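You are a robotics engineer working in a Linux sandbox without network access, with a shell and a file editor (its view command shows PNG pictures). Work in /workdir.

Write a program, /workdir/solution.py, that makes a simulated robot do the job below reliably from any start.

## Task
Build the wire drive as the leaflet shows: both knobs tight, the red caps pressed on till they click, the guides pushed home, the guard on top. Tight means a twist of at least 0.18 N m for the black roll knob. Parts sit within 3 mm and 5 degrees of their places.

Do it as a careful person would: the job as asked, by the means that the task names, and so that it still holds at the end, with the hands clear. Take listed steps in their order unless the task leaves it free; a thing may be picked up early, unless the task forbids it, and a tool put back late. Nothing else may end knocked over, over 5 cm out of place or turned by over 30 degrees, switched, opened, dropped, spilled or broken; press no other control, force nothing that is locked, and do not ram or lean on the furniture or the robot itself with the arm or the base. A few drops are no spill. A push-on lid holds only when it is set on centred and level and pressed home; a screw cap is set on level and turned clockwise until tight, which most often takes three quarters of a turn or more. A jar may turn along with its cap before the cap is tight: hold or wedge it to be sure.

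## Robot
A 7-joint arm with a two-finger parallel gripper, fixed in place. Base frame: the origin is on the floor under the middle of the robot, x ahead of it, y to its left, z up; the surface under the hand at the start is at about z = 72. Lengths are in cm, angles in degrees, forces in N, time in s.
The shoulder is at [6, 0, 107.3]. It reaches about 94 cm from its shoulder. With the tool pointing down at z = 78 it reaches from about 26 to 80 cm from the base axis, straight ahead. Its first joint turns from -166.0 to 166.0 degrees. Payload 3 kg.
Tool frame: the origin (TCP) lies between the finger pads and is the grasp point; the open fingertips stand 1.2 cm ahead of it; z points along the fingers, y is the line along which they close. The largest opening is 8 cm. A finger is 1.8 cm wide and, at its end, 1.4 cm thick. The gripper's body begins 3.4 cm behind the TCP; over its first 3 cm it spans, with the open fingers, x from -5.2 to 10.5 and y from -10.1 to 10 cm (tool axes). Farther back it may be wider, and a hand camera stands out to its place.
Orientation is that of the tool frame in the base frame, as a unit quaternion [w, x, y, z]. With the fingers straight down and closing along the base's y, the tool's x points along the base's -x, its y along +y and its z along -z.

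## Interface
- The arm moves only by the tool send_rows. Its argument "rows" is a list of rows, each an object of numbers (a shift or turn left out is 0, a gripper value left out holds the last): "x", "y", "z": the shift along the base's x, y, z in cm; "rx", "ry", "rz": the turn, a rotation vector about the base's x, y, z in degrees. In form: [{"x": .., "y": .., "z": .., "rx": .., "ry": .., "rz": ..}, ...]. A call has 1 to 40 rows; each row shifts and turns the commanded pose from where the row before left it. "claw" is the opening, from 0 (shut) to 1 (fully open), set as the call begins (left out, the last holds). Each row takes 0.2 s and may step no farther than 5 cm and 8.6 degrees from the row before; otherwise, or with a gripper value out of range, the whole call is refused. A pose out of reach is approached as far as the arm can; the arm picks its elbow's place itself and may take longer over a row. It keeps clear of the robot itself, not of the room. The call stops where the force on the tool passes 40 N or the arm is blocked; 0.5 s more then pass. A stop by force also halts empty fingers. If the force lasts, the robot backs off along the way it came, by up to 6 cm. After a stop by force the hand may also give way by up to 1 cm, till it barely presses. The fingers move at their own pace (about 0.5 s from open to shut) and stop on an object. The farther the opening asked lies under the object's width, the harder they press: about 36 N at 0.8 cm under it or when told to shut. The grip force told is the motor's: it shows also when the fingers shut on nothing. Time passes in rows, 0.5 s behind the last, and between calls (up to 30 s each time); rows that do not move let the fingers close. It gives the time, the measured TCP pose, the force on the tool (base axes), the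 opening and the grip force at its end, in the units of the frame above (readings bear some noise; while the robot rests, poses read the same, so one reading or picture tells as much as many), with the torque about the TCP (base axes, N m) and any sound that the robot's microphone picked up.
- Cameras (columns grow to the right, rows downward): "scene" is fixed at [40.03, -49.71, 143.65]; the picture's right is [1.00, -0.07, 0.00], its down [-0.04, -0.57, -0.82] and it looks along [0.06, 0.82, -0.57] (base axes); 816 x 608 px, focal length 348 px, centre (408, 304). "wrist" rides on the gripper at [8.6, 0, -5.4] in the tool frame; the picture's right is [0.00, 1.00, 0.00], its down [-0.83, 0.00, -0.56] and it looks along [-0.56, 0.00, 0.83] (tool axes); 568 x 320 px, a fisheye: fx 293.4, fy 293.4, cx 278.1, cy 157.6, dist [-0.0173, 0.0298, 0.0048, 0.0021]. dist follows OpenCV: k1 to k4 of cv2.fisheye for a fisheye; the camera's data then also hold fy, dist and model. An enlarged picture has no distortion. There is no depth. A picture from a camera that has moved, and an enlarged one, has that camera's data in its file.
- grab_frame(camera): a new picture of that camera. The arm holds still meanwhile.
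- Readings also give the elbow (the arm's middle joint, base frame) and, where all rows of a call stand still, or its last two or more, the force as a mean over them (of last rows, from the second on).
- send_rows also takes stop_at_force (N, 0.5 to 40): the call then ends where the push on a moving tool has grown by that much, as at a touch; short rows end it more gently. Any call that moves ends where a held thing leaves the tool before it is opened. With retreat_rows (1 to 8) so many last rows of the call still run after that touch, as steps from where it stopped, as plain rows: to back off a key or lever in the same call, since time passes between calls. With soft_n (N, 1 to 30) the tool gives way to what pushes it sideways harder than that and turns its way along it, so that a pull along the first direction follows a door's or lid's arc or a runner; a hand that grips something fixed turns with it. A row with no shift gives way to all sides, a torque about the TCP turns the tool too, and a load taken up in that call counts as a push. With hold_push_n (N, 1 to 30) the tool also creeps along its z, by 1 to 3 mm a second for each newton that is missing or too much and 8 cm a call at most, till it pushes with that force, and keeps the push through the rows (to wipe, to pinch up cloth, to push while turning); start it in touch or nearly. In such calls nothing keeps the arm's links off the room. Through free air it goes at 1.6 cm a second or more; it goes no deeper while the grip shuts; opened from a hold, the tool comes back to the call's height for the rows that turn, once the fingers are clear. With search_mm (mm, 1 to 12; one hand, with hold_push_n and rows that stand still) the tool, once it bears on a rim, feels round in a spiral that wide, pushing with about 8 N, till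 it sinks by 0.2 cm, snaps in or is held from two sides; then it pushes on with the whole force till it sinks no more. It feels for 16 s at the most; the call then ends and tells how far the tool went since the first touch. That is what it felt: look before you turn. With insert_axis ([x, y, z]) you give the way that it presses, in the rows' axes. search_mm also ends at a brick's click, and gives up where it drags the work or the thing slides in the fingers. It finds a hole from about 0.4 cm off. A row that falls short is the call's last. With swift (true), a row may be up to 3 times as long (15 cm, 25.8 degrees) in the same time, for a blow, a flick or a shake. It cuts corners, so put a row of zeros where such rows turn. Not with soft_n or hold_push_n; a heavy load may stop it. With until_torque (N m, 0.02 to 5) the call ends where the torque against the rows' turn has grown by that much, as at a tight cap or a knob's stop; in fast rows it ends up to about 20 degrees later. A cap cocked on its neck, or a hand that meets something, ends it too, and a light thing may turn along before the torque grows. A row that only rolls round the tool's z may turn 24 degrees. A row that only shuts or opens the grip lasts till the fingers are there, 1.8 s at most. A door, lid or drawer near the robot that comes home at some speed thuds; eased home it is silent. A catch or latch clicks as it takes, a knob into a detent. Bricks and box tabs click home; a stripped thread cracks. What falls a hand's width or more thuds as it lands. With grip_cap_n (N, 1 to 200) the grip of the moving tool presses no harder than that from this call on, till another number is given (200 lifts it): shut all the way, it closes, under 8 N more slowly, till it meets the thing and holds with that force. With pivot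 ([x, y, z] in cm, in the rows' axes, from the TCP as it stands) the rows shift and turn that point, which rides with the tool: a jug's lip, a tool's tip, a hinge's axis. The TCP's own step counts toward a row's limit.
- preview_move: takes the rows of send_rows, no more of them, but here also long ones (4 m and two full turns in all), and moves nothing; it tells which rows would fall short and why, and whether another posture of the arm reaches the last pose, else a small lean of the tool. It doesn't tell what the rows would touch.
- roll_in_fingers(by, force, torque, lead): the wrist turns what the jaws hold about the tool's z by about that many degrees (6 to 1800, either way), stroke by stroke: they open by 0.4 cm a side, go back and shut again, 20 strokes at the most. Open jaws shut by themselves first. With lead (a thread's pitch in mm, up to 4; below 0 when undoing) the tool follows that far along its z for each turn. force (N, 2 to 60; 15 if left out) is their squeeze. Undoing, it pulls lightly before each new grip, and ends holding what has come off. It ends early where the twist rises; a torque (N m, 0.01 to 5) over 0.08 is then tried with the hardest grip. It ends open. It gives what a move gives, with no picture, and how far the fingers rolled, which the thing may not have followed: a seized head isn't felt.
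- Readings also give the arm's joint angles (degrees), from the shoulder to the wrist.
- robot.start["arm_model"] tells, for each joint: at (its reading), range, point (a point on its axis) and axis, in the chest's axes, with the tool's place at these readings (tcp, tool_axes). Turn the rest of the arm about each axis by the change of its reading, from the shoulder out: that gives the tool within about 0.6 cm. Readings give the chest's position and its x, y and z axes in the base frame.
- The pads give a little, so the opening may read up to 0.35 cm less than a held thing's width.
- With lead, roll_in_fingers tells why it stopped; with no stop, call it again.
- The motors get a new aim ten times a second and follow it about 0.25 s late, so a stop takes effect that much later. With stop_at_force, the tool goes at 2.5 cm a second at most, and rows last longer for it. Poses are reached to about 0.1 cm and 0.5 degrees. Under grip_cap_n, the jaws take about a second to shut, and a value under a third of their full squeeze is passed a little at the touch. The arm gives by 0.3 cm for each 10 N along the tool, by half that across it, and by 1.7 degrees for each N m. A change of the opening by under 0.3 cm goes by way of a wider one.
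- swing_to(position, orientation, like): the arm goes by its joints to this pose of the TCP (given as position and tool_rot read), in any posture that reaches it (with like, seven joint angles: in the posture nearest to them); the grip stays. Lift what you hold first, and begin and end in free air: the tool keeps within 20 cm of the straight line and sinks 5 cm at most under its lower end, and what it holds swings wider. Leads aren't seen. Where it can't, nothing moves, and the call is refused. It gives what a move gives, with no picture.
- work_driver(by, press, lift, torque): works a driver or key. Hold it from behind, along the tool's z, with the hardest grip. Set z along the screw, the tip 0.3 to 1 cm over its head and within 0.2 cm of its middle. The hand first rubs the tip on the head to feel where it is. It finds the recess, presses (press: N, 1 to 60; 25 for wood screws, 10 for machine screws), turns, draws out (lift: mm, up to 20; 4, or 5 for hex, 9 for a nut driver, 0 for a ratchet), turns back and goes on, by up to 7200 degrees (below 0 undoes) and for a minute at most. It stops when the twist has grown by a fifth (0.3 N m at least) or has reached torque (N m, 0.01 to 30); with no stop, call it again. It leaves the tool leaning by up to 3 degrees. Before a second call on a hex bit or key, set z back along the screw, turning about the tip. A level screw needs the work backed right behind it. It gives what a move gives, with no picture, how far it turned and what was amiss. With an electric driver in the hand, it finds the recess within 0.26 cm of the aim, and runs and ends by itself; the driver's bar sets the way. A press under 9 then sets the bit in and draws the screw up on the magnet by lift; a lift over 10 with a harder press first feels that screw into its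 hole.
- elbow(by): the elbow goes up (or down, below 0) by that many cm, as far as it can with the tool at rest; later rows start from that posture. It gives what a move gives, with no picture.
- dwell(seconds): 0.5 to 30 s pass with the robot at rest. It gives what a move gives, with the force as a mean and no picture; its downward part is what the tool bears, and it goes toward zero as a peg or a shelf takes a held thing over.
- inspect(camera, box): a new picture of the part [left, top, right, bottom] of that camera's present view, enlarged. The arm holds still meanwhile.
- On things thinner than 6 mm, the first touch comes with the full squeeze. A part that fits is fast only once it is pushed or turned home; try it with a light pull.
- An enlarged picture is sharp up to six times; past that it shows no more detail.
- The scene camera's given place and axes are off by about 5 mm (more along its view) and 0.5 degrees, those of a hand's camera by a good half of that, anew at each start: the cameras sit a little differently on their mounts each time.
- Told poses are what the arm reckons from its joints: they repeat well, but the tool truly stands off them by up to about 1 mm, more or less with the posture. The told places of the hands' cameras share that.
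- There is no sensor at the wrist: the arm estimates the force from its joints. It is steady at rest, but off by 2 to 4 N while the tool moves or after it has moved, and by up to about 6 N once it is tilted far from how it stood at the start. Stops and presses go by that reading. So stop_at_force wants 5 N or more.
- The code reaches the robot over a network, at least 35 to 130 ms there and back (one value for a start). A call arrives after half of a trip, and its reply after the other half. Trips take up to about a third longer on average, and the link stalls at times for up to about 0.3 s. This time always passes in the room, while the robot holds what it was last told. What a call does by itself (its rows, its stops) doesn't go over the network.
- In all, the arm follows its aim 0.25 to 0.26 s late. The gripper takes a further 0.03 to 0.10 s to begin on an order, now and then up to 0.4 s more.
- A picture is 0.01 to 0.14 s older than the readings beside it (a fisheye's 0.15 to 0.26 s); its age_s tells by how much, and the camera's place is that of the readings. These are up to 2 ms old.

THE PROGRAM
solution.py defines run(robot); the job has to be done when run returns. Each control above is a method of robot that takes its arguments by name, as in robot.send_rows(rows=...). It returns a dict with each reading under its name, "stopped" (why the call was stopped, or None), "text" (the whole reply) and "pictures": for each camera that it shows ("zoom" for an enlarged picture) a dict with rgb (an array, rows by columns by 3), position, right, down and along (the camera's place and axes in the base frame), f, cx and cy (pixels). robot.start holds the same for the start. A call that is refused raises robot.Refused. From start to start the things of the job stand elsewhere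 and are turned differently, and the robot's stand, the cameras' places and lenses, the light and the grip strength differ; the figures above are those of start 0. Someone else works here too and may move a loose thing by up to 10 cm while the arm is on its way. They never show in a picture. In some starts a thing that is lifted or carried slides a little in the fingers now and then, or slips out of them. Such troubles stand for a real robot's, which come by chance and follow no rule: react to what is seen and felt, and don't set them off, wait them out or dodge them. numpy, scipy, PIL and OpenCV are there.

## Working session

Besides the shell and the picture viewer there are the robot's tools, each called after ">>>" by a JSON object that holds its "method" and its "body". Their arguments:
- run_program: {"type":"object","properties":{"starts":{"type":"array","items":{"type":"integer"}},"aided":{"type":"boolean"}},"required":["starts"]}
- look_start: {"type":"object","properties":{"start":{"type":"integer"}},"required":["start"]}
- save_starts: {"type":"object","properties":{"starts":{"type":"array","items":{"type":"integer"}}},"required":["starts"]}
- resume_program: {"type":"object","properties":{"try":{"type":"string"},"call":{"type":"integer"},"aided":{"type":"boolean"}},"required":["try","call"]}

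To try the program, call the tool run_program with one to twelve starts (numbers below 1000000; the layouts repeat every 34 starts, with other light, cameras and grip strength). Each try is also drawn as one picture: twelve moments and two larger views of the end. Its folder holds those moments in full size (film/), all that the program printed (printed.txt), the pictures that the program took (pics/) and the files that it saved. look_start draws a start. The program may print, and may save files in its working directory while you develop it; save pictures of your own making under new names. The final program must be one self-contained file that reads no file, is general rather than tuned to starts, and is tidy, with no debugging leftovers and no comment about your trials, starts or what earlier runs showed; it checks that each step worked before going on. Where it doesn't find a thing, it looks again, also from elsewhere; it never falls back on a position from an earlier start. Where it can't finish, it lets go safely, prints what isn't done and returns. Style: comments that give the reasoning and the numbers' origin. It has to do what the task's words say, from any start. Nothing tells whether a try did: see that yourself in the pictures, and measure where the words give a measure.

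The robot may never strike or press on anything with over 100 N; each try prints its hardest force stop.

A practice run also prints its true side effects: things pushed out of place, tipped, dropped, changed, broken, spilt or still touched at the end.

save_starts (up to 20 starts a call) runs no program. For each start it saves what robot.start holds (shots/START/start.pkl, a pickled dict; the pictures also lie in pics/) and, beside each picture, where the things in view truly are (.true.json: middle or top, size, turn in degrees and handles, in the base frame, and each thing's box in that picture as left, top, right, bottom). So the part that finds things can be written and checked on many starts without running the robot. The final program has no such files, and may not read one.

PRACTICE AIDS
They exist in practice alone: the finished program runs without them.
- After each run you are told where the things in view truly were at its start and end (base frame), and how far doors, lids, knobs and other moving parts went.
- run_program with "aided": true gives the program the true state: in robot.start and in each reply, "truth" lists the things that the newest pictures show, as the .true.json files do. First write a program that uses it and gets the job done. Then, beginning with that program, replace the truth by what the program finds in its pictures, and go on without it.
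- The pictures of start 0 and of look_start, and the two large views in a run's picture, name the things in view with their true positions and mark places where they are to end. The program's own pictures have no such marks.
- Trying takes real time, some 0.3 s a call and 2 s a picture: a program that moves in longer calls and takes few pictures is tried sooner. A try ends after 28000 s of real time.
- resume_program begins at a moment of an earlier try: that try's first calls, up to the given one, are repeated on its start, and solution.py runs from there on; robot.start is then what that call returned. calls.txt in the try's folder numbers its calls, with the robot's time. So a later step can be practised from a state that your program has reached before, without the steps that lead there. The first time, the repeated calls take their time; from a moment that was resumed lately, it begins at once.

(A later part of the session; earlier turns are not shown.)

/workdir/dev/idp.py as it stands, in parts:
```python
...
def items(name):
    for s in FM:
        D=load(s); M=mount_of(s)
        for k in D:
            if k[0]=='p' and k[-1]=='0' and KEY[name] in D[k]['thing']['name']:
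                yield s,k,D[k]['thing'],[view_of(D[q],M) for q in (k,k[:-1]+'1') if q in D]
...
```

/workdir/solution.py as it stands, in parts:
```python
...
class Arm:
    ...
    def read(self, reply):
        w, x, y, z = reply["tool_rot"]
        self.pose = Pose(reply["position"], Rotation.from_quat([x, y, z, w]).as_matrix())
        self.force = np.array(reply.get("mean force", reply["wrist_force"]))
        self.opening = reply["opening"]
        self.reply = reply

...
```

```bash
cd /workdir; cmp solution.py runs/049_start3062/solution.py && echo same; ls runs/049_start3086 runs/049_start3086/film; cat > /tmp/m.py <<'EOF'
import numpy as np
# housing x,y,yaw | blue,blue,black,black,white,brass,block,guard,knob,knob,cap,cap (true end positions as reported)
D={3062:(53.6,21.9,-47,[(52.3,16.1),(47.7,21.1),(50.6,23.8),(55.3,18.8),(46.5,25.3),(56.4,14.6),(51.4,20.0),(51.5,20.0),(52.3,16.1),(47.6,21.1),(50.6,23.8),(55.3,18.9)]),
3070:(14.3,59.1,-12,[(9.9,55.0),(16.5,53.5),(10.8,58.9),(17.4,57.5),(6.5,57.8),(20.8,54.7),(13.7,56.2),(13.6,56.3),(16.6,53.5),(9.9,55.0),(17.4,57.5),(10.8,58.9)]),
3072:(24.0,53.3,-1,[(27.4,48.4),(20.5,48.5),(27.4,52.4),(20.6,52.5),(16.7,50.6),(31.3,50.3),(24.0,50.5),(24.0,50.5),(20.5,48.5),(27.3,48.3),(20.6,52.5),(27.4,52.4)]),
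3078:(53.3,29.8,-42,[(47.5,28.4),(52.6,23.9),(55.3,26.9),(50.2,31.4),(46.0,32.5),(56.8,22.8),(51.4,27.6),(51.4,27.6),(47.5,28.4),(52.6,23.8),(55.3,26.9),(50.2,31.4)]),
3083:(25.6,65.2,0,[(28.9,60.3),(22.2,60.3),(22.1,64.3),(28.9,64.3),(18.3,62.3),(32.9,62.3),(25.6,62.3),(25.5,62.3),(22.2,60.3),(29.0,60.2),(22.2,64.3),(29.0,64.3)]),
3085:(18.9,58.4,-1,[(22.2,53.4),(15.4,53.5),(15.5,57.6),(22.3,57.5),(11.6,55.7),(26.1,55.3),(18.9,55.5),(18.9,55.5),(22.2,53.4),(15.4,53.5),(15.5,57.6),(22.3,57.4)]),
3086:(26.8,59.1,-89,[(21.8,62.4),(21.9,55.6),(25.8,62.5),(25.9,55.6),(23.7,66.3),(24.0,51.7),(23.9,59.0),(23.9,59.1),(21.8,62.4),(21.9,55.6),(25.9,55.6),(25.8,62.4)]),
3087:(14.0,53.3,-2,[(10.4,48.5),(17.2,48.3),(17.3,52.3),(10.5,52.5),(6.6,50.6),(21.2,50.2),(13.8,50.4),(13.9,50.4),(17.2,48.3),(10.4,48.5),(17.3,52.3),(10.5,52.5)]),
3089:(19.0,58.3,-1,[(15.5,53.5),(22.2,53.4),(15.5,57.5),(22.3,57.4),(11.6,55.6),(26.2,55.3),(18.9,55.4),(18.9,55.5),(22.3,53.3),(15.5,53.5),(22.3,57.4),(15.5,57.5)]),
3090:(54.9,42.1,-44,[(53.9,36.2),(49.0,40.9),(51.8,43.9),(56.7,39.1),(47.6,45.1),(58.2,35.0),(52.9,40.0),(52.9,40.0),(53.9,36.2),(49.0,40.9),(51.8,43.8),(56.8,39.1)]),
3092:(61.5,36.3,-46,[(55.6,35.3),(60.3,30.5),(58.5,38.2),(63.2,33.3),(54.3,39.6),(64.5,29.1),(59.4,34.3),(59.5,34.3),(55.6,35.3),(60.3,30.5),(63.2,33.3),(58.5,38.2)]),
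3093:(45.7,24.4,-41,[(39.8,22.9),(45.0,18.4),(42.5,25.9),(47.6,21.5),(38.3,27.0),(49.2,17.4),(43.7,22.2),(43.8,22.2),(39.9,22.9),(45.0,18.4),(42.5,25.9),(47.6,21.5)])}
for k,(x,y,a,P) in D.items():
    c,s=np.cos(np.radians(a)),np.sin(np.radians(a)); L=(np.array(P)-[x,y])@np.array([[c,-s],[s,c]])+[0,2.85]
    sg=np.sign(L[:,0]); W=np.array([(3.4*sg[0],-2.03),(3.4*sg[1],-2.03),(3.4*sg[2],2.03),(3.4*sg[3],2.03),(-7.3,0),(7.3,0),(0,0),(0,0),(3.4*sg[8],-2.03),(3.4*sg[9],-2.03),(3.4*sg[10],2.03),(3.4*sg[11],2.03)])
    print(k,'largest miss %.2f cm'%np.linalg.norm(L-W,axis=1).max(),'guides',L[4:6,0].round(2))
EOF
python3 /tmp/m.py; grep -n -i "guide" src/30_models.py | head; grep -n "GUARD" src/30_models.py
```

```text
same
runs/049_start3086:
calls.txt
film
film.png
pics
printed.txt
solution.py

runs/049_start3086/film:
00_0s.png
01_46s.png
02_82s.png
03_105s.png
04_152s.png
05_191s.png
06_265s.png
07_329s.png
08_455s.png
09_563s.png
10_736s.png
11_814s.png
3062 largest miss 0.12 cm guides [-7.33  7.25]
3070 largest miss 0.16 cm guides [-7.36  7.27]
3072 largest miss 0.09 cm guides [-7.25  7.35]
3078 largest miss 0.11 cm guides [-7.23  7.28]
3083 largest miss 0.13 cm guides [-7.3  7.3]
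3085 largest miss 0.13 cm guides [-7.25  7.25]
3086 largest miss 0.16 cm guides [-7.25  7.35]
3087 largest miss 0.12 cm guides [-7.3  7.3]
3089 largest miss 0.12 cm guides [-7.35  7.25]
3090 largest miss 0.11 cm guides [-7.34  7.31]
3092 largest miss 0.08 cm guides [-7.38  7.26]
3093 largest miss 0.15 cm guides [-7.29  7.23]
123:def guide_shape():
132:BLOCK = Kind("brass guide block", "brass", Shape(
153:INLET_GUIDE, OUTLET_GUIDE = (Kind(name, colour, guide_shape(), 2.14, 1.5, grips=(1.75, 2.35), rests=(90,), steady=12)
154:                             for name, colour in (("white inlet guide", "white"), ("brass outlet guide", "brass")))
159:GUIDES = INLET_GUIDE, OUTLET_GUIDE
160:LOOSE_KINDS = [BLOCK, WASHER, DRIVE_ROLL, KNOB, PRESSURE_ROLL, CAP, INLET_GUIDE, OUTLET_GUIDE]
186:       for kind, side in ((INLET_GUIDE, -1), (OUTLET_GUIDE, 1))]
89:GUARD_BOARD = board_shape(
130:GUARD_SPANS = (-8.2, 8.2), (-5.2, 5.2)
155:GUARD = Kind("amber guard", "amber", Shape(
156:    [rectangle(*GUARD_SPANS, -0.8, 24), ring(0.98, 1.22, 24), ring(0.98, -0.8, 24)]
158:    [(0.98, -0.8, 1.2)], [box(*GUARD_SPANS, (-1.2, -0.8))]), 1.2, 2.0, grips=(0.4,), period=180)
187:    + [Seat(GUARD, Pose([0, 0, 6.2]), 1.0, 1.0)])
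```

View /workdir/runs/049_start3086/film.png

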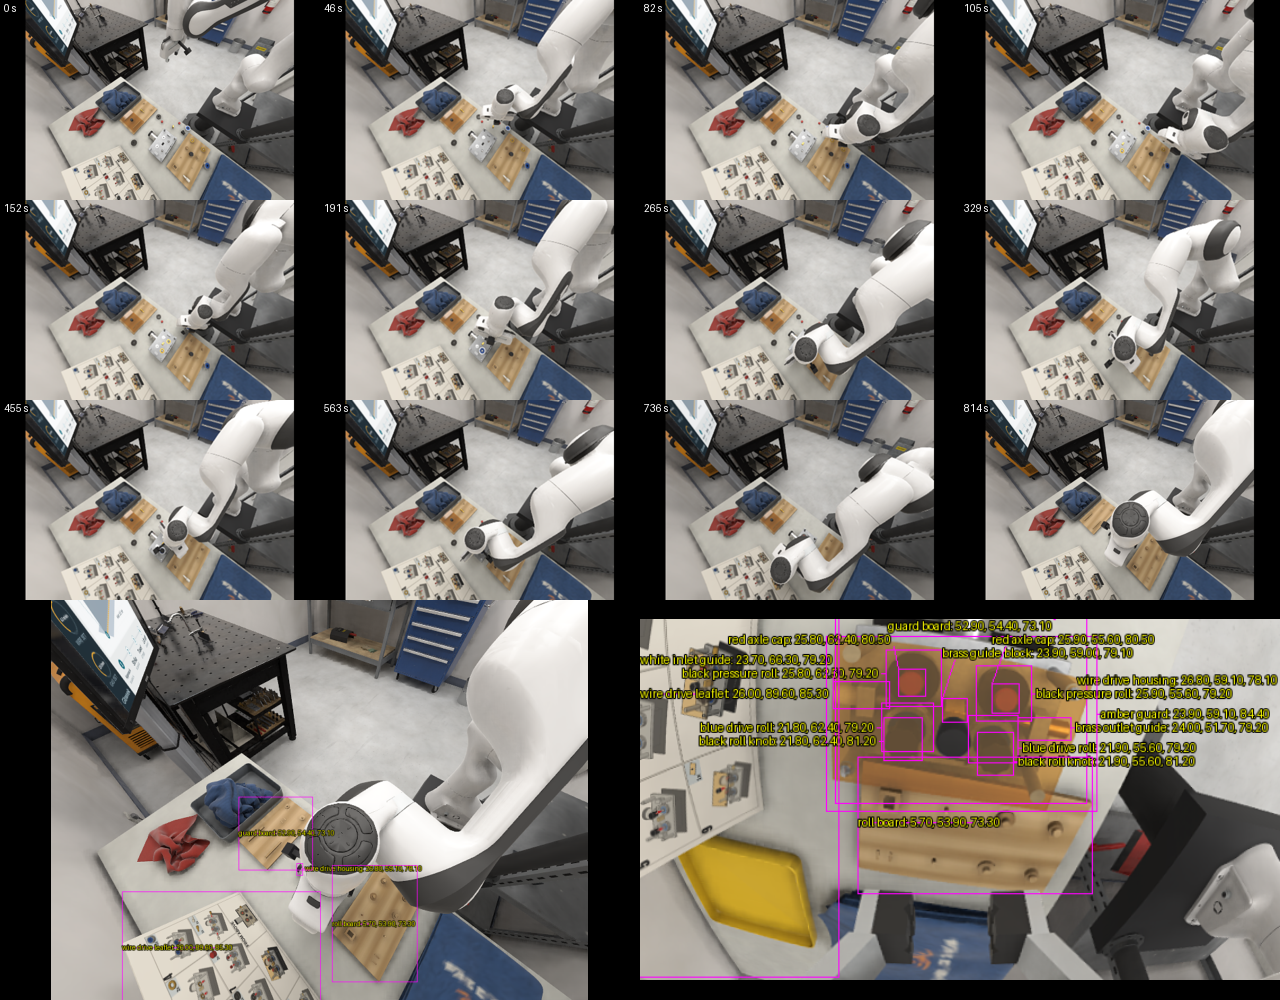

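>>> {"method": "run_program", "body": {"starts": [1045,2016,3095,3097,3100,3102,3103,3108,3110,3111,3116,3122]}}

```text
start 1045: the program ran to its end; ended at 990 s after 743 calls; force stops 0; side effects: none; picture: runs/050_start1045/film.png
truly, at the start (base frame, cm): wire drive housing middle [19.0, 58.5, 78.1], turned 0.0 degrees; brass thrust washer middle [-7.7, 45.5, 74.2], turned 0.0 degrees; blue drive roll middle [-10.6, 39.2, 72.6], turned 49.0 degrees; black pressure roll middle [34.1, 72.2, 72.6], turned -7.0 degrees; brass thrust washer middle [0.7, 45.5, 74.2], turned 0.0 degrees; blue drive roll middle [5.8, 56.7, 73.5], turned -1.0 degrees; black pressure roll middle [32.3, 53.5, 73.5], turned 97.0 degrees; white inlet guide middle [-7.3, 65.6, 73.9], turned 90.0 degrees; brass outlet guide middle [41.4, 51.6, 73.9], turned -90.0 degrees; brass guide block middle [13.4, 42.8, 73.9], turned -9.0 degrees; amber guard middle [41.5, 62.5, 75.2], turned 0.0 degrees; black roll knob middle [6.1, 41.3, 73.4], turned 97.0 degrees; red axle cap middle [17.4, 37.5, 72.7], turned 61.0 degrees; black roll knob middle [7.5, 65.5, 73.4], turned 23.0 degrees; red axle cap middle [32.6, 39.1, 72.7], turned -123.0 degrees; roll board middle [-3.5, 55.5, 73.3], turned 0.0 degrees
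truly, at the end (base frame, cm): wire drive housing middle [18.9, 58.3, 78.1], turned -2.0 degrees; blue drive roll middle [15.4, 53.5, 79.2], turned 118.0 degrees; black pressure roll middle [15.5, 57.5, 79.2], turned 142.0 degrees; blue drive roll middle [22.2, 53.3, 79.2], turned -2.0 degrees; black pressure roll middle [22.2, 57.3, 79.2], turned -6.0 degrees; white inlet guide middle [11.5, 55.6, 79.2], turned 104.0 degrees; brass outlet guide middle [26.1, 55.2, 79.2], turned -108.0 degrees; brass guide block middle [18.8, 55.4, 79.1], turned -1.0 degrees; amber guard middle [18.8, 55.5, 84.4], turned -2.0 degrees; black roll knob middle [22.2, 53.3, 81.2], turned 122.0 degrees; red axle cap middle [15.5, 57.6, 80.7], turned 10.0 degrees; black roll knob middle [15.4, 53.5, 81.2], turned 9.0 degrees; red axle cap middle [22.3, 57.3, 80.5], turned -159.0 degrees; roll board middle [-3.5, 55.5, 73.3], turned 0.0 degrees; guard board middle [41.5, 55.5, 73.1], turned 0.0 degrees; wire drive leaflet middle [28.8, 88.3, 85.3], turned 4.0 degrees
black roll knob: turned till the pads slipped; the wrist read about 0.27 N m
black roll knob: turned till the pads slipped; the wrist read about 0.30 N m
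white inlet guide: it has shifted in the fingers; trying again
The wire drive is built.

start 2016: the program ran to its end; ended at 1169 s after 846 calls; force stops 0; side effects: none; picture: runs/050_start2016/film.png
truly, at the start (base frame, cm): wire drive housing middle [14.3, 59.2, 78.1], turned -11.0 degrees; brass thrust washer middle [-12.7, 50.5, 74.2], turned 0.0 degrees; blue drive roll middle [-8.2, 64.1, 73.8], turned -38.0 degrees; black pressure roll middle [25.3, 76.9, 72.6], turned 9.0 degrees; brass thrust washer middle [-4.3, 50.5, 74.2], turned 0.0 degrees; blue drive roll middle [-17.4, 76.5, 72.6], turned 72.0 degrees; black pressure roll middle [36.9, 47.0, 73.5], turned 178.0 degrees; white inlet guide middle [-12.3, 70.6, 73.9], turned 90.0 degrees; brass outlet guide middle [37.0, 57.1, 73.9], turned -92.0 degrees; brass guide block middle [0.6, 46.0, 73.9], turned -171.0 degrees; amber guard middle [37.6, 68.0, 75.2], turned -2.0 degrees; black roll knob middle [4.3, 49.8, 73.3], turned 87.0 degrees; red axle cap middle [26.5, 45.7, 72.7], turned -75.0 degrees; black roll knob middle [12.0, 76.2, 73.4], turned 121.0 degrees; red axle cap middle [42.9, 43.6, 72.7], turned 70.0 degrees; folded blue t-shirt middle [-36.8, 62.6, 74.9], turned 1.0 degrees
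truly, at the end (base frame, cm): wire drive housing middle [14.3, 59.1, 78.1], turned -12.0 degrees; blue drive roll middle [10.0, 55.0, 79.2], turned -12.0 degrees; black pressure roll middle [10.8, 58.9, 79.2], turned -38.0 degrees; blue drive roll middle [16.6, 53.5, 79.2], turned 108.0 degrees; black pressure roll middle [17.4, 57.5, 79.2], turned 171.0 degrees; white inlet guide middle [6.6, 57.8, 79.2], turned 93.0 degrees; brass outlet guide middle [20.8, 54.7, 79.2], turned 113.0 degrees; brass guide block middle [13.7, 56.2, 79.1], turned 168.0 degrees; amber guard middle [13.7, 56.3, 84.4], turned -12.0 degrees; black roll knob middle [16.6, 53.5, 81.2], turned -160.0 degrees; red axle cap middle [17.5, 57.5, 80.7], turned 131.0 degrees; black roll knob middle [9.9, 55.0, 81.2], turned 145.0 degrees; red axle cap middle [10.8, 58.9, 80.5], turned 38.0 degrees; roll board middle [-8.5, 60.5, 73.3], turned 0.0 degrees; guard board middle [37.3, 61.1, 73.1], turned -2.0 degrees; wire drive leaflet middle [12.8, 95.4, 85.3], turned -13.0 degrees
black roll knob: turned till the pads slipped; the wrist read about 0.30 N m
black roll knob: the fingers missed it; trying again
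black roll knob: the fingers missed it; trying again
black roll knob: the fingers met something; trying again
black roll knob: turned till the pads slipped; the wrist read about 0.34 N m
The wire drive is built.

start 3095: the program ran to its end; ended at 856 s after 647 calls; force stops 0; side effects: none; picture: runs/050_start3095/film.png
truly, at the start (base frame, cm): wire drive housing middle [46.2, 48.5, 78.1], turned 41.0 degrees; brass thrust washer middle [20.6, 57.0, 74.2], turned -42.0 degrees; blue drive roll middle [14.0, 55.2, 72.6], turned -35.0 degrees; black pressure roll middle [60.3, 19.3, 73.9], turned 39.0 degrees; brass thrust washer middle [26.8, 51.4, 74.2], turned -42.0 degrees; blue drive roll middle [36.3, 34.2, 72.6], turned -134.0 degrees; black pressure roll middle [44.9, 30.5, 72.6], turned -165.0 degrees; white inlet guide middle [34.4, 71.6, 73.9], turned 47.0 degrees; brass outlet guide middle [58.6, 28.4, 73.9], turned -135.0 degrees; brass guide block middle [52.8, 63.6, 73.9], turned 48.0 degrees; amber guard middle [66.5, 36.1, 75.2], turned -45.0 degrees; black roll knob middle [42.4, 75.4, 73.4], turned -134.0 degrees; red axle cap middle [24.0, 44.4, 72.7], turned 21.0 degrees; black roll knob middle [60.0, 55.1, 73.4], turned -94.0 degrees; red axle cap middle [57.6, 42.8, 72.7], turned 57.0 degrees; roll board middle [30.5, 61.6, 73.3], turned -42.0 degrees
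truly, at the end (base frame, cm): wire drive housing middle [46.3, 48.4, 78.1], turned 39.0 degrees; blue drive roll middle [46.7, 42.4, 79.2], turned -21.0 degrees; black pressure roll middle [44.2, 45.5, 79.2], turned -149.0 degrees; blue drive roll middle [52.0, 46.7, 79.2], turned -141.0 degrees; black pressure roll middle [49.5, 49.9, 79.2], turned -153.0 degrees; white inlet guide middle [42.4, 41.6, 79.2], turned 148.0 degrees; brass outlet guide middle [53.8, 50.7, 79.2], turned -66.0 degrees; brass guide block middle [48.1, 46.1, 79.1], turned 39.0 degrees; amber guard middle [48.1, 46.2, 84.4], turned 39.0 degrees; black roll knob middle [52.0, 46.7, 81.2], turned -131.0 degrees; red axle cap middle [49.5, 49.9, 80.5], turned 28.0 degrees; black roll knob middle [46.8, 42.4, 81.2], turned -130.0 degrees; red axle cap middle [44.2, 45.6, 80.5], turned 49.0 degrees; guard board middle [61.5, 31.1, 73.1], turned -45.0 degrees; roll board middle [30.5, 61.6, 73.3], turned -42.0 degrees; wire drive leaflet middle [76.0, 63.9, 85.3], turned -50.0 degrees
black roll knob: turned till the pads slipped; the wrist read about 0.32 N m
black roll knob: turned till the pads slipped; the wrist read about 0.28 N m
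white inlet guide: it has tipped in the fingers; trying again
The wire drive is built.

start 3097: the program ran to its end; ended at 1055 s after 781 calls; force stops 0; side effects: none; picture: runs/050_start3097/film.png
truly, at the start (base frame, cm): wire drive housing middle [19.6, 57.2, 78.1], turned -24.0 degrees; brass thrust washer middle [-11.9, 40.6, 74.2], turned 1.0 degrees; blue drive roll middle [-17.4, 42.4, 73.3], turned -26.0 degrees; black pressure roll middle [33.7, 37.2, 73.8], turned 167.0 degrees; brass thrust washer middle [-3.5, 40.7, 74.2], turned 1.0 degrees; blue drive roll middle [-0.9, 55.7, 73.8], turned 91.0 degrees; black pressure roll middle [34.7, 66.8, 72.6], turned -95.0 degrees; white inlet guide middle [-11.7, 60.7, 73.9], turned 90.0 degrees; brass outlet guide middle [41.4, 46.6, 73.9], turned -90.0 degrees; brass guide block middle [15.5, 38.2, 73.9], turned 69.0 degrees; amber guard middle [41.5, 57.5, 75.2], turned 0.0 degrees; black roll knob middle [-5.3, 49.5, 74.6], turned -168.0 degrees; red axle cap middle [19.6, 41.2, 72.7], turned -126.0 degrees; black roll knob middle [-1.2, 33.4, 73.2], turned -180.0 degrees; red axle cap middle [42.0, 37.7, 73.9], turned 149.0 degrees; guard board middle [41.5, 50.5, 73.1], turned 0.0 degrees
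truly, at the end (base frame, cm): wire drive housing middle [19.5, 57.0, 78.1], turned -25.0 degrees; blue drive roll middle [20.5, 51.1, 79.2], turned 155.0 degrees; black pressure roll middle [16.0, 57.6, 79.2], turned 105.0 degrees; blue drive roll middle [14.3, 54.0, 79.2], turned 35.0 degrees; black pressure roll middle [22.2, 54.8, 79.2], turned -144.0 degrees; white inlet guide middle [11.6, 57.5, 79.2], turned 81.0 degrees; brass outlet guide middle [24.9, 51.3, 79.2], turned -131.0 degrees; brass guide block middle [18.3, 54.4, 79.1], turned 155.0 degrees; amber guard middle [18.2, 54.3, 84.4], turned -25.0 degrees; black roll knob middle [14.3, 53.9, 81.2], turned -160.0 degrees; red axle cap middle [16.0, 57.6, 80.5], turned -25.0 degrees; black roll knob middle [20.5, 51.1, 81.2], turned -51.0 degrees; red axle cap middle [22.2, 54.8, 80.5], turned -140.0 degrees; wire drive leaflet middle [22.3, 84.4, 85.3], turned 9.0 degrees; guard board middle [41.5, 50.5, 73.1], turned 0.0 degrees; roll board middle [-7.8, 50.7, 73.3], turned 1.0 degrees
black roll knob: turned till the pads slipped; the wrist read about 0.21 N m
black roll knob: turned till the pads slipped; the wrist read about 0.20 N m
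black pressure roll: it slipped in the fingers; trying again
white inlet guide: it has shifted in the fingers; trying again
white inlet guide: it has tipped in the fingers; trying again
The wire drive is built.

start 3100: the program ran to its end; ended at 839 s after 651 calls; force stops 0; side effects: none; picture: runs/050_start3100/film.png
truly, at the start (base frame, cm): wire drive housing middle [22.9, 59.7, 78.1], turned 179.0 degrees; brass thrust washer middle [-3.9, 48.2, 74.2], turned -3.0 degrees; blue drive roll middle [28.4, 44.0, 72.6], turned 89.0 degrees; black pressure roll middle [45.7, 50.5, 73.8], turned -104.0 degrees; brass thrust washer middle [4.4, 47.8, 74.2], turned -3.0 degrees; blue drive roll middle [9.0, 41.8, 72.6], turned -67.0 degrees; black pressure roll middle [36.3, 43.6, 72.6], turned 150.0 degrees; white inlet guide middle [-2.5, 68.2, 73.9], turned 87.0 degrees; brass outlet guide middle [47.1, 58.0, 73.9], turned -91.0 degrees; brass guide block middle [26.0, 77.5, 73.9], turned -168.0 degrees; amber guard middle [47.4, 69.0, 75.2], turned -1.0 degrees; black roll knob middle [17.0, 45.8, 73.4], turned 101.0 degrees; red axle cap middle [35.8, 55.4, 72.7], turned -74.0 degrees; black roll knob middle [-5.9, 62.6, 74.6], turned -38.0 degrees; red axle cap middle [36.3, 59.8, 72.7], turned 132.0 degrees; guard board middle [47.3, 62.0, 73.1], turned -1.0 degrees
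truly, at the end (base frame, cm): wire drive housing middle [22.9, 59.8, 78.1], turned 179.0 degrees; blue drive roll middle [19.6, 64.8, 79.2], turned -2.0 degrees; black pressure roll middle [26.3, 60.6, 79.2], turned -138.0 degrees; blue drive roll middle [26.4, 64.6, 79.2], turned -62.0 degrees; black pressure roll middle [19.5, 60.7, 79.2], turned 105.0 degrees; white inlet guide middle [30.3, 62.5, 79.2], turned 56.0 degrees; brass outlet guide middle [15.7, 62.8, 79.2], turned -25.0 degrees; brass guide block middle [22.9, 62.7, 79.1], turned 179.0 degrees; amber guard middle [22.9, 62.7, 84.4], turned -1.0 degrees; black roll knob middle [26.4, 64.6, 81.2], turned 125.0 degrees; red axle cap middle [19.5, 60.7, 80.5], turned 133.0 degrees; black roll knob middle [19.6, 64.8, 81.2], turned -37.0 degrees; red axle cap middle [26.3, 60.6, 80.7], turned 28.0 degrees; roll board middle [0.8, 58.0, 73.3], turned -3.0 degrees; guard board middle [47.3, 62.0, 73.1], turned -1.0 degrees; wire drive leaflet middle [26.5, 95.0, 85.3], turned 9.0 degrees
brass thrust washer: it slipped in the fingers; trying again
black roll knob: turned till the pads slipped; the wrist read about 0.30 N m
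black roll knob: turned till the pads slipped; the wrist read about 0.31 N m
The wire drive is built.

start 3102: the program ran to its end; ended at 896 s after 658 calls; force stops 0; side effects: none; picture: runs/050_start3102/film.png
truly, at the start (base frame, cm): wire drive housing middle [25.3, 54.6, 78.1], turned 0.0 degrees; brass thrust washer middle [-2.7, 40.5, 74.2], turned 0.0 degrees; blue drive roll middle [-6.6, 53.3, 73.8], turned -57.0 degrees; black pressure roll middle [34.5, 36.0, 72.6], turned -170.0 degrees; brass thrust washer middle [5.7, 40.5, 74.2], turned 0.0 degrees; blue drive roll middle [5.6, 57.1, 73.8], turned -177.0 degrees; black pressure roll middle [39.1, 46.4, 73.8], turned -49.0 degrees; white inlet guide middle [-2.3, 60.6, 73.9], turned 90.0 degrees; brass outlet guide middle [46.3, 46.6, 73.9], turned -90.0 degrees; brass guide block middle [12.1, 36.6, 73.9], turned 178.0 degrees; amber guard middle [46.5, 57.5, 75.2], turned 0.0 degrees; black roll knob middle [0.0, 56.4, 74.6], turned -76.0 degrees; red axle cap middle [55.5, 35.3, 72.9], turned 20.0 degrees; black roll knob middle [12.5, 62.9, 73.4], turned -5.0 degrees; red axle cap middle [46.7, 32.9, 72.7], turned -84.0 degrees; roll board middle [1.5, 50.5, 73.3], turned 0.0 degrees
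truly, at the end (base frame, cm): wire drive housing middle [25.3, 54.5, 78.1], turned -1.0 degrees; blue drive roll middle [28.6, 49.5, 79.2], turned -1.0 degrees; black pressure roll middle [28.7, 53.5, 79.2], turned -151.0 degrees; blue drive roll middle [21.7, 49.6, 79.2], turned -122.0 degrees; black pressure roll middle [21.8, 53.7, 79.2], turned -95.0 degrees; white inlet guide middle [17.9, 51.7, 79.2], turned -106.0 degrees; brass outlet guide middle [32.5, 51.5, 79.2], turned -123.0 degrees; brass guide block middle [25.2, 51.6, 79.1], turned 179.0 degrees; amber guard middle [25.2, 51.6, 84.4], turned -1.0 degrees; black roll knob middle [28.6, 49.5, 81.2], turned -73.0 degrees; red axle cap middle [21.8, 53.7, 80.5], turned -143.0 degrees; black roll knob middle [21.8, 49.6, 81.2], turned -39.0 degrees; red axle cap middle [28.7, 53.6, 80.7], turned 57.0 degrees; guard board middle [46.5, 50.5, 73.1], turned 0.0 degrees; roll board middle [1.5, 50.5, 73.3], turned 0.0 degrees; wire drive leaflet middle [36.9, 80.1, 85.3], turned 6.0 degrees
brass thrust washer: it has tipped in the fingers; trying again
black roll knob: turned till the pads slipped; the wrist read about 0.26 N m
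black roll knob: turned till the pads slipped; the wrist read about 0.29 N m
white inlet guide: it does not sit in the fingers as it should; trying again
The wire drive is built.

start 3103: the program ran to its end; ended at 869 s after 694 calls; force stops 0; side effects: none; picture: runs/050_start3103/film.png
truly, at the start (base frame, cm): wire drive housing middle [67.0, 32.8, 78.1], turned 37.0 degrees; brass thrust washer middle [40.8, 43.8, 74.2], turned -45.0 degrees; blue drive roll middle [61.1, 66.0, 72.6], turned 83.0 degrees; black pressure roll middle [79.2, 3.2, 73.8], turned -47.0 degrees; brass thrust washer middle [46.7, 37.8, 74.2], turned -45.0 degrees; blue drive roll middle [52.8, 46.8, 73.8], turned -172.0 degrees; black pressure roll middle [67.1, 9.4, 72.6], turned 33.0 degrees; white inlet guide middle [55.4, 57.7, 73.9], turned 44.0 degrees; brass outlet guide middle [80.9, 14.1, 73.9], turned -132.0 degrees; brass guide block middle [49.2, 54.3, 75.1], turned 92.0 degrees; amber guard middle [88.4, 22.1, 75.2], turned -42.0 degrees; black roll knob middle [65.1, 58.6, 73.4], turned 79.0 degrees; red axle cap middle [62.1, 13.7, 72.7], turned 100.0 degrees; black roll knob middle [46.1, 31.2, 73.4], turned 164.0 degrees; red axle cap middle [61.2, 18.2, 72.7], turned 4.0 degrees; folded blue t-shirt middle [32.4, 70.3, 74.9], turned -44.0 degrees
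truly, at the end (base frame, cm): wire drive housing middle [66.9, 32.8, 78.1], turned 34.0 degrees; blue drive roll middle [72.5, 30.6, 79.2], turned -146.0 degrees; black pressure roll middle [70.2, 34.0, 79.2], turned 147.0 degrees; blue drive roll middle [66.9, 26.8, 79.2], turned -26.0 degrees; black pressure roll middle [64.6, 30.1, 79.2], turned 100.0 degrees; white inlet guide middle [62.5, 26.3, 79.2], turned 139.0 degrees; brass outlet guide middle [74.6, 34.5, 79.2], turned -71.0 degrees; brass guide block middle [68.6, 30.4, 79.1], turned 35.0 degrees; amber guard middle [68.6, 30.4, 84.4], turned 34.0 degrees; black roll knob middle [66.9, 26.8, 81.2], turned 161.0 degrees; red axle cap middle [70.2, 34.0, 80.5], turned -179.0 degrees; black roll knob middle [72.5, 30.6, 81.2], turned -175.0 degrees; red axle cap middle [64.6, 30.1, 80.7], turned -9.0 degrees; guard board middle [83.7, 16.9, 73.1], turned -42.0 degrees; wire drive leaflet middle [94.6, 45.8, 85.3], turned -40.0 degrees; roll board middle [50.9, 47.9, 73.3], turned -45.0 degrees
black roll knob: turned till the pads slipped; the wrist read about 0.26 N m
black roll knob: turned till the pads slipped; the wrist read about 0.29 N m
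white inlet guide: it has shifted in the fingers; trying again
The wire drive is built.

start 3108: the program ran to its end; ended at 894 s after 662 calls; force stops 0; side effects: none; picture: runs/050_start3108/film.png
truly, at the start (base frame, cm): wire drive housing middle [30.7, 59.1, 78.1], turned 2.0 degrees; brass thrust washer middle [3.8, 43.5, 74.2], turned 1.0 degrees; blue drive roll middle [-1.7, 53.0, 73.4], turned -119.0 degrees; black pressure roll middle [37.2, 40.5, 72.6], turned -60.0 degrees; brass thrust washer middle [12.2, 43.7, 74.2], turned 1.0 degrees; blue drive roll middle [16.8, 69.2, 72.6], turned -122.0 degrees; black pressure roll middle [52.6, 43.7, 73.8], turned 129.0 degrees; white inlet guide middle [3.7, 63.6, 73.9], turned 91.0 degrees; brass outlet guide middle [52.3, 51.4, 73.9], turned -90.0 degrees; brass guide block middle [15.8, 58.3, 75.1], turned -79.0 degrees; amber guard middle [52.4, 62.3, 75.2], turned 0.0 degrees; black roll knob middle [28.5, 45.6, 73.4], turned -63.0 degrees; red axle cap middle [48.9, 70.9, 72.7], turned 143.0 degrees; black roll knob middle [4.9, 71.3, 73.3], turned -2.0 degrees; red axle cap middle [47.2, 38.4, 72.7], turned 4.0 degrees
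truly, at the end (base frame, cm): wire drive housing middle [30.7, 59.0, 78.1], turned 0.0 degrees; blue drive roll middle [34.1, 54.1, 79.2], turned -120.0 degrees; black pressure roll middle [34.1, 58.2, 79.2], turned -43.0 degrees; blue drive roll middle [27.4, 54.0, 79.2], turned 120.0 degrees; black pressure roll middle [27.3, 58.1, 79.2], turned -176.0 degrees; white inlet guide middle [23.4, 56.0, 79.2], turned 106.0 degrees; brass outlet guide middle [38.0, 56.2, 79.2], turned -125.0 degrees; brass guide block middle [30.7, 56.1, 79.1], turned 0.0 degrees; amber guard middle [30.7, 56.1, 84.4], turned 1.0 degrees; black roll knob middle [34.1, 54.1, 81.2], turned -25.0 degrees; red axle cap middle [34.1, 58.1, 80.5], turned 163.0 degrees; black roll knob middle [27.3, 54.0, 81.2], turned -170.0 degrees; red axle cap middle [27.3, 58.1, 80.5], turned -23.0 degrees; guard board middle [52.4, 55.3, 73.1], turned 0.0 degrees; roll board middle [7.8, 53.6, 73.3], turned 1.0 degrees; wire drive leaflet middle [23.8, 85.7, 85.3], turned 0.0 degrees
brass guide block: it has tipped in the fingers; trying again
black roll knob: turned till the pads slipped; the wrist read about 0.27 N m
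black roll knob: turned till the pads slipped; the wrist read about 0.32 N m
The wire drive is built.

start 3110: the program ran to its end; ended at 910 s after 678 calls; force stops 0; side effects: none; picture: runs/050_start3110/film.png
truly, at the start (base frame, cm): wire drive housing middle [50.3, 52.3, 78.1], turned 116.0 degrees; brass thrust washer middle [19.7, 58.8, 74.2], turned -45.0 degrees; blue drive roll middle [35.6, 78.6, 73.2], turned 76.0 degrees; black pressure roll middle [53.4, 33.0, 73.8], turned -51.0 degrees; brass thrust washer middle [25.6, 52.9, 74.2], turned -45.0 degrees; blue drive roll middle [16.2, 63.0, 73.4], turned 34.0 degrees; black pressure roll middle [61.4, 20.4, 73.8], turned -78.0 degrees; white inlet guide middle [34.1, 72.8, 73.9], turned 45.0 degrees; brass outlet guide middle [58.6, 28.4, 73.9], turned -135.0 degrees; brass guide block middle [24.2, 47.7, 73.9], turned 4.0 degrees; amber guard middle [66.5, 36.1, 75.2], turned -45.0 degrees; black roll knob middle [31.7, 62.9, 74.6], turned 95.0 degrees; red axle cap middle [42.1, 28.8, 72.7], turned 138.0 degrees; black roll knob middle [35.1, 41.1, 73.4], turned 8.0 degrees; red axle cap middle [45.6, 32.5, 72.7], turned 119.0 degrees; guard board middle [61.5, 31.1, 73.1], turned -45.0 degrees
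truly, at the end (base frame, cm): wire drive housing middle [50.1, 52.3, 78.1], turned 113.0 degrees; blue drive roll middle [56.0, 51.1, 79.2], turned 113.0 degrees; black pressure roll middle [52.2, 49.6, 79.2], turned -122.0 degrees; blue drive roll middle [53.3, 57.4, 79.2], turned 53.0 degrees; black pressure roll middle [49.6, 55.8, 79.2], turned 179.0 degrees; white inlet guide middle [55.6, 46.7, 79.2], turned -142.0 degrees; brass outlet guide middle [49.9, 60.2, 79.2], turned 7.0 degrees; brass guide block middle [52.8, 53.4, 79.1], turned -67.0 degrees; amber guard middle [52.7, 53.5, 84.4], turned -67.0 degrees; black roll knob middle [53.3, 57.4, 81.2], turned 137.0 degrees; red axle cap middle [49.6, 55.8, 80.7], turned -151.0 degrees; black roll knob middle [55.9, 51.1, 81.2], turned 19.0 degrees; red axle cap middle [52.2, 49.5, 80.5], turned 15.0 degrees; wire drive leaflet middle [61.8, 74.8, 85.3], turned -43.0 degrees; guard board middle [61.5, 31.1, 73.1], turned -45.0 degrees; roll board middle [29.7, 62.9, 73.3], turned -45.0 degrees
blue drive roll: it is no longer there; trying again
black roll knob: turned till the pads slipped; the wrist read about 0.37 N m
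black roll knob: turned till the pads slipped; the wrist read about 0.42 N m
The wire drive is built.

start 3111: the program ran to its end; ended at 883 s after 637 calls; force stops 0; side effects: none; picture: runs/050_start3111/film.png
truly, at the start (base frame, cm): wire drive housing middle [25.2, 52.8, 78.1], turned -93.0 degrees; brass thrust washer middle [-1.2, 42.4, 74.2], turned 4.0 degrees; blue drive roll middle [-3.0, 68.5, 72.6], turned -127.0 degrees; black pressure roll middle [19.9, 38.5, 72.6], turned -153.0 degrees; brass thrust washer middle [7.1, 43.0, 74.2], turned 4.0 degrees; blue drive roll middle [12.1, 57.8, 73.2], turned -89.0 degrees; black pressure roll middle [50.5, 34.1, 72.6], turned 62.0 degrees; white inlet guide middle [-2.4, 62.4, 73.9], turned 94.0 degrees; brass outlet guide middle [46.0, 45.8, 73.9], turned -87.0 degrees; brass guide block middle [25.2, 34.9, 73.9], turned -166.0 degrees; amber guard middle [45.6, 56.7, 75.2], turned 3.0 degrees; black roll knob middle [3.7, 53.5, 74.6], turned 46.0 degrees; red axle cap middle [34.6, 41.1, 72.7], turned 174.0 degrees; black roll knob middle [14.0, 34.7, 73.4], turned -124.0 degrees; red axle cap middle [44.5, 65.6, 72.7], turned 178.0 degrees; guard board middle [46.0, 49.8, 73.1], turned 3.0 degrees
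truly, at the end (base frame, cm): wire drive housing middle [25.0, 52.7, 78.1], turned -94.0 degrees; blue drive roll middle [20.3, 56.3, 79.2], turned -94.0 degrees; black pressure roll middle [24.0, 49.3, 79.2], turned 121.0 degrees; blue drive roll middle [19.9, 49.6, 79.2], turned 26.0 degrees; black pressure roll middle [24.4, 56.1, 79.2], turned -27.0 degrees; white inlet guide middle [22.6, 60.1, 79.2], turned 96.0 degrees; brass outlet guide middle [21.7, 45.6, 79.2], turned 12.0 degrees; brass guide block middle [22.2, 52.9, 79.1], turned 86.0 degrees; amber guard middle [22.1, 52.9, 84.4], turned 86.0 degrees; black roll knob middle [20.3, 56.4, 81.2], turned 97.0 degrees; red axle cap middle [24.4, 56.1, 80.5], turned 81.0 degrees; black roll knob middle [19.9, 49.6, 81.2], turned -95.0 degrees; red axle cap middle [23.9, 49.3, 80.5], turned 126.0 degrees; roll board middle [2.2, 52.7, 73.3], turned 4.0 degrees; guard board middle [46.0, 49.8, 73.1], turned 3.0 degrees; wire drive leaflet middle [28.0, 84.7, 85.3], turned -15.0 degrees
black roll knob: turned till the pads slipped; the wrist read about 0.43 N m
black roll knob: the fingers missed it; trying again
black roll knob: turned till the pads slipped; the wrist read about 0.37 N m
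The wire drive is built.

start 3116: the program ran to its end; ended at 880 s after 659 calls; force stops 0; side effects: none; picture: runs/050_start3116/film.png
truly, at the start (base frame, cm): wire drive housing middle [69.1, 34.7, 78.1], turned -44.0 degrees; brass thrust washer middle [40.9, 44.7, 74.2], turned -45.0 degrees; blue drive roll middle [67.9, 52.2, 73.3], turned -164.0 degrees; black pressure roll middle [76.7, 12.1, 74.0], turned -19.0 degrees; brass thrust washer middle [46.8, 38.7, 74.2], turned -45.0 degrees; blue drive roll middle [58.7, 62.9, 72.6], turned 83.0 degrees; black pressure roll middle [55.4, 20.7, 72.6], turned 126.0 degrees; white inlet guide middle [55.3, 58.6, 73.9], turned 45.0 degrees; brass outlet guide middle [81.8, 14.9, 73.9], turned -135.0 degrees; brass guide block middle [52.3, 62.1, 75.1], turned -46.0 degrees; amber guard middle [89.6, 22.5, 75.2], turned -45.0 degrees; black roll knob middle [55.2, 35.8, 73.3], turned -133.0 degrees; red axle cap middle [65.8, 20.4, 72.7], turned 51.0 degrees; black roll knob middle [50.2, 31.5, 73.4], turned -56.0 degrees; red axle cap middle [72.9, 22.3, 72.7], turned 114.0 degrees
truly, at the end (base frame, cm): wire drive housing middle [68.9, 34.6, 78.1], turned -46.0 degrees; blue drive roll middle [67.8, 28.7, 79.2], turned 14.0 degrees; black pressure roll middle [65.9, 36.4, 79.2], turned 55.0 degrees; blue drive roll middle [63.0, 33.6, 79.2], turned -46.0 degrees; black pressure roll middle [70.7, 31.6, 79.2], turned 135.0 degrees; white inlet guide middle [61.7, 37.8, 79.2], turned 60.0 degrees; brass outlet guide middle [72.0, 27.4, 79.2], turned -150.0 degrees; brass guide block middle [66.9, 32.6, 79.1], turned -46.0 degrees; amber guard middle [66.8, 32.6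, 84.4], turned -45.0 degrees; black roll knob middle [63.0, 33.6, 81.2], turned -14.0 degrees; red axle cap middle [70.7, 31.6, 80.5], turned 131.0 degrees; black roll knob middle [67.8, 28.7, 81.2], turned -29.0 degrees; red axle cap middle [65.9, 36.4, 80.5], turned 45.0 degrees; roll board middle [50.9, 48.8, 73.3], turned -45.0 degrees; guard board middle [84.7, 17.6, 73.1], turned -45.0 degrees; wire drive leaflet middle [89.2, 59.0, 85.3], turned -44.0 degrees
black roll knob: turned till the pads slipped; the wrist read about 0.27 N m
black roll knob: turned till the pads slipped; the wrist read about 0.39 N m
The wire drive is built.

start 3122: the program ran to its end; ended at 887 s after 665 calls; force stops 0; side effects: none; picture: runs/050_start3122/film.png
truly, at the start (base frame, cm): wire drive housing middle [18.3, 55.9, 78.1], turned -113.0 degrees; brass thrust washer middle [-7.7, 40.5, 74.2], turned 0.0 degrees; blue drive roll middle [-7.7, 50.0, 74.0], turned 57.0 degrees; black pressure roll middle [44.0, 42.5, 74.0], turned -71.0 degrees; brass thrust washer middle [0.7, 40.5, 74.2], turned 0.0 degrees; blue drive roll middle [-0.7, 33.7, 72.6], turned 16.0 degrees; black pressure roll middle [13.7, 35.3, 72.6], turned -137.0 degrees; white inlet guide middle [-7.3, 60.6, 73.9], turned 90.0 degrees; brass outlet guide middle [41.8, 48.5, 73.9], turned -86.0 degrees; brass guide block middle [2.5, 56.7, 75.1], turned -136.0 degrees; amber guard middle [41.2, 59.4, 75.2], turned 4.0 degrees; black roll knob middle [-1.0, 66.9, 73.3], turned 0.0 degrees; red axle cap middle [44.8, 33.9, 72.7], turned 103.0 degrees; black roll knob middle [-6.1, 34.4, 73.4], turned -93.0 degrees; red axle cap middle [35.9, 51.2, 73.9], turned 143.0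 degrees; roll board middle [-3.5, 50.5, 73.3], turned 0.0 degrees
truly, at the end (base frame, cm): wire drive housing middle [18.1, 55.8, 78.1], turned -114.0 degrees; blue drive roll middle [12.2, 54.7, 79.2], turned -114.0 degrees; black pressure roll middle [18.7, 59.3, 79.2], turned -102.0 degrees; blue drive roll middle [15.0, 60.9, 79.2], turned -54.0 degrees; black pressure roll middle [16.0, 53.0, 79.2], turned -146.0 degrees; white inlet guide middle [18.4, 63.7, 79.2], turned -8.0 degrees; brass outlet guide middle [12.5, 50.3, 79.2], turned 140.0 degrees; brass guide block middle [15.5, 57.0, 79.1], turned 66.0 degrees; amber guard middle [15.4, 57.0, 84.4], turned 66.0 degrees; black roll knob middle [15.0, 60.9, 81.2], turned -81.0 degrees; red axle cap middle [16.0, 53.1, 80.5], turned -149.0 degrees; black roll knob middle [12.2, 54.7, 81.2], turned -81.0 degrees; red axle cap middle [18.7, 59.3, 80.5], turned 167.0 degrees; roll board middle [-3.5, 50.5, 73.3], turned 0.0 degrees; wire drive leaflet middle [19.9, 85.4, 85.3], turned 10.0 degrees; guard board middle [41.7, 52.5, 73.1], turned 4.0 degrees
brass thrust washer: it has tipped in the fingers; trying again
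black roll knob: turned till the pads slipped; the wrist read about 0.25 N m
black roll knob: turned till the pads slipped; the wrist read about 0.24 N m
The wire drive is built.
```

```bash
cd /workdir; cmp solution.py runs/050_start3122/solution.py && cmp solution.py runs/049_start3062/solution.py && echo same; python3 - <<'EOF'
s=open('/tmp/m.py').read()
a=s.index('D={'); b=s.index('for k,(x,y,a,P)')
s=s[:a]+'''D={1045:(18.9,58.3,-2,[(15.4,53.5),(22.2,53.3),(15.5,57.5),(22.2,57.3),(11.5,55.6),(26.1,55.2),(18.8,55.4),(18.8,55.5),(22.2,53.3),(15.4,53.5),(15.5,57.6),(22.3,57.3)]),
2016:(14.3,59.1,-12,[(10.0,55.0),(16.6,53.5),(10.8,58.9),(17.4,57.5),(6.6,57.8),(20.8,54.7),(13.7,56.2),(13.7,56.3),(16.6,53.5),(9.9,55.0),(17.5,57.5),(10.8,58.9)]),
3095:(46.3,48.4,39,[(46.7,42.4),(52.0,46.7),(44.2,45.5),(49.5,49.9),(42.4,41.6),(53.8,50.7),(48.1,46.1),(48.1,46.2),(52.0,46.7),(46.8,42.4),(49.5,49.9),(44.2,45.6)]),
3097:(19.5,57.0,-25,[(20.5,51.1),(14.3,54.0),(16.0,57.6),(22.2,54.8),(11.6,57.5),(24.9,51.3),(18.3,54.4),(18.2,54.3),(14.3,53.9),(20.5,51.1),(16.0,57.6),(22.2,54.8)]),
3100:(22.9,59.8,179,[(19.6,64.8),(26.4,64.6),(26.3,60.6),(19.5,60.7),(30.3,62.5),(15.7,62.8),(22.9,62.7),(22.9,62.7),(26.4,64.6),(19.6,64.8),(19.5,60.7),(26.3,60.6)]),
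3102:(25.3,54.5,-1,[(28.6,49.5),(21.7,49.6),(28.7,53.5),(21.8,53.7),(17.9,51.7),(32.5,51.5),(25.2,51.6),(25.2,51.6),(28.6,49.5),(21.8,49.6),(21.8,53.7),(28.7,53.6)]),
3103:(66.9,32.8,34,[(72.5,30.6),(66.9,26.8),(70.2,34.0),(64.6,30.1),(62.5,26.3),(74.6,34.5),(68.6,30.4),(68.6,30.4),(66.9,26.8),(72.5,30.6),(70.2,34.0),(64.6,30.1)]),
3108:(30.7,59.0,0,[(34.1,54.1),(27.4,54.0),(34.1,58.2),(27.3,58.1),(23.4,56.0),(38.0,56.2),(30.7,56.1),(30.7,56.1),(34.1,54.1),(27.3,54.0),(34.1,58.1),(27.3,58.1)]),
3110:(50.1,52.3,113,[(56.0,51.1),(53.3,57.4),(52.2,49.6),(49.6,55.8),(55.6,46.7),(49.9,60.2),(52.8,53.4),(52.7,53.5),(53.3,57.4),(55.9,51.1),(49.6,55.8),(52.2,49.5)]),
3111:(25.0,52.7,-94,[(20.3,56.3),(19.9,49.6),(24.0,49.3),(24.4,56.1),(22.6,60.1),(21.7,45.6),(22.2,52.9),(22.1,52.9),(20.3,56.4),(19.9,49.6),(24.4,56.1),(23.9,49.3)]),
3116:(68.9,34.6,-46,[(67.8,28.7),(63.0,33.6),(65.9,36.4),(70.7,31.6),(61.7,37.8),(72.0,27.4),(66.9,32.6),(66.8,32.6),(63.0,33.6),(67.8,28.7),(70.7,31.6),(65.9,36.4)]),
3122:(18.1,55.8,-114,[(12.2,54.7),(15.0,60.9),(18.7,59.3),(16.0,53.0),(18.4,63.7),(12.5,50.3),(15.5,57.0),(15.4,57.0),(15.0,60.9),(12.2,54.7),(16.0,53.1),(18.7,59.3)])}
'''+s[b:]
exec(s)
EOF
for d in runs/049_* runs/050_*; do echo -n "$(basename $d) snaps=$(grep -c -i snap $d/calls.txt) thud=$(grep -c -i -E 'thud|crack' $d/calls.txt); "; done; echo; head -3 runs/050_start3122/calls.txt | cut -c1-200
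echo "in-finger troubles: $(grep -l -E 'slipped in|tipped in|shifted in|does not sit' runs/049_*/printed.txt runs/050_*/printed.txt | wc -l)"; echo "missed: $(grep -l 'missed it' runs/049_*/printed.txt runs/050_*/printed.txt | wc -l)"; echo "gone/not found: $(grep -l -E 'no longer there|not found' runs/049_*/printed.txt runs/050_*/printed.txt | wc -l)"; echo "not go in: $(grep -l 'does not go in' runs/049_*/printed.txt runs/050_*/printed.txt | wc -l)"; echo "met: $(grep -l 'met something' runs/049_*/printed.txt runs/050_*/printed.txt | wc -l)"; grep -h -o 'about 0\.[0-9]*' runs/049_*/printed.txt runs/050_*/printed.txt | sort | sed -n '1p;$p'
```

```text
same
1045 largest miss 0.11 cm guides [-7.3  7.3]
2016 largest miss 0.12 cm guides [-7.26  7.27]
3095 largest miss 0.13 cm guides [-7.31  7.28]
3097 largest miss 0.15 cm guides [-7.37  7.3 ]
3100 largest miss 0.07 cm guides [-7.35  7.25]
3102 largest miss 0.14 cm guides [-7.35  7.25]
3103 largest miss 0.13 cm guides [-7.28  7.33]
3108 largest miss 0.16 cm guides [-7.3  7.3]
3110 largest miss 0.11 cm guides [-7.3   7.35]
3111 largest miss 0.15 cm guides [-7.21  7.31]
3116 largest miss 0.11 cm guides [-7.3   7.33]
3122 largest miss 0.10 cm guides [-7.34  7.3 ]
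049_start3062 snaps=0 thud=0; 049_start3070 snaps=0 thud=0; 049_start3072 snaps=0 thud=0; 049_start3078 snaps=0 thud=0; 049_start3083 snaps=0 thud=0; 049_start3085 snaps=0 thud=0; 049_start3086 snaps=0 thud=0; 049_start3087 snaps=0 thud=0; 049_start3089 snaps=0 thud=0; 049_start3090 snaps=0 thud=0; 049_start3092 snaps=0 thud=0; 049_start3093 snaps=0 thud=0; 050_start1045 snaps=0 thud=0; 050_start2016 snaps=0 thud=0; 050_start3095 snaps=0 thud=0; 050_start3097 snaps=0 thud=0; 050_start3100 snaps=0 thud=0; 050_start3102 snaps=0 thud=0; 050_start3103 snaps=0 thud=0; 050_start3108 snaps=0 thud=0; 050_start3110 snaps=0 thud=0; 050_start3111 snaps=0 thud=0; 050_start3116 snaps=0 thud=0; 050_start3122 snaps=0 thud=0; 
1 0.1 s grab_frame
2 0.1 s grab_frame
3 0.8 s inspect
in-finger troubles: 12
missed: 3
gone/not found: 4
not go in: 1
met: 1
about 0.18
about 0.43
```

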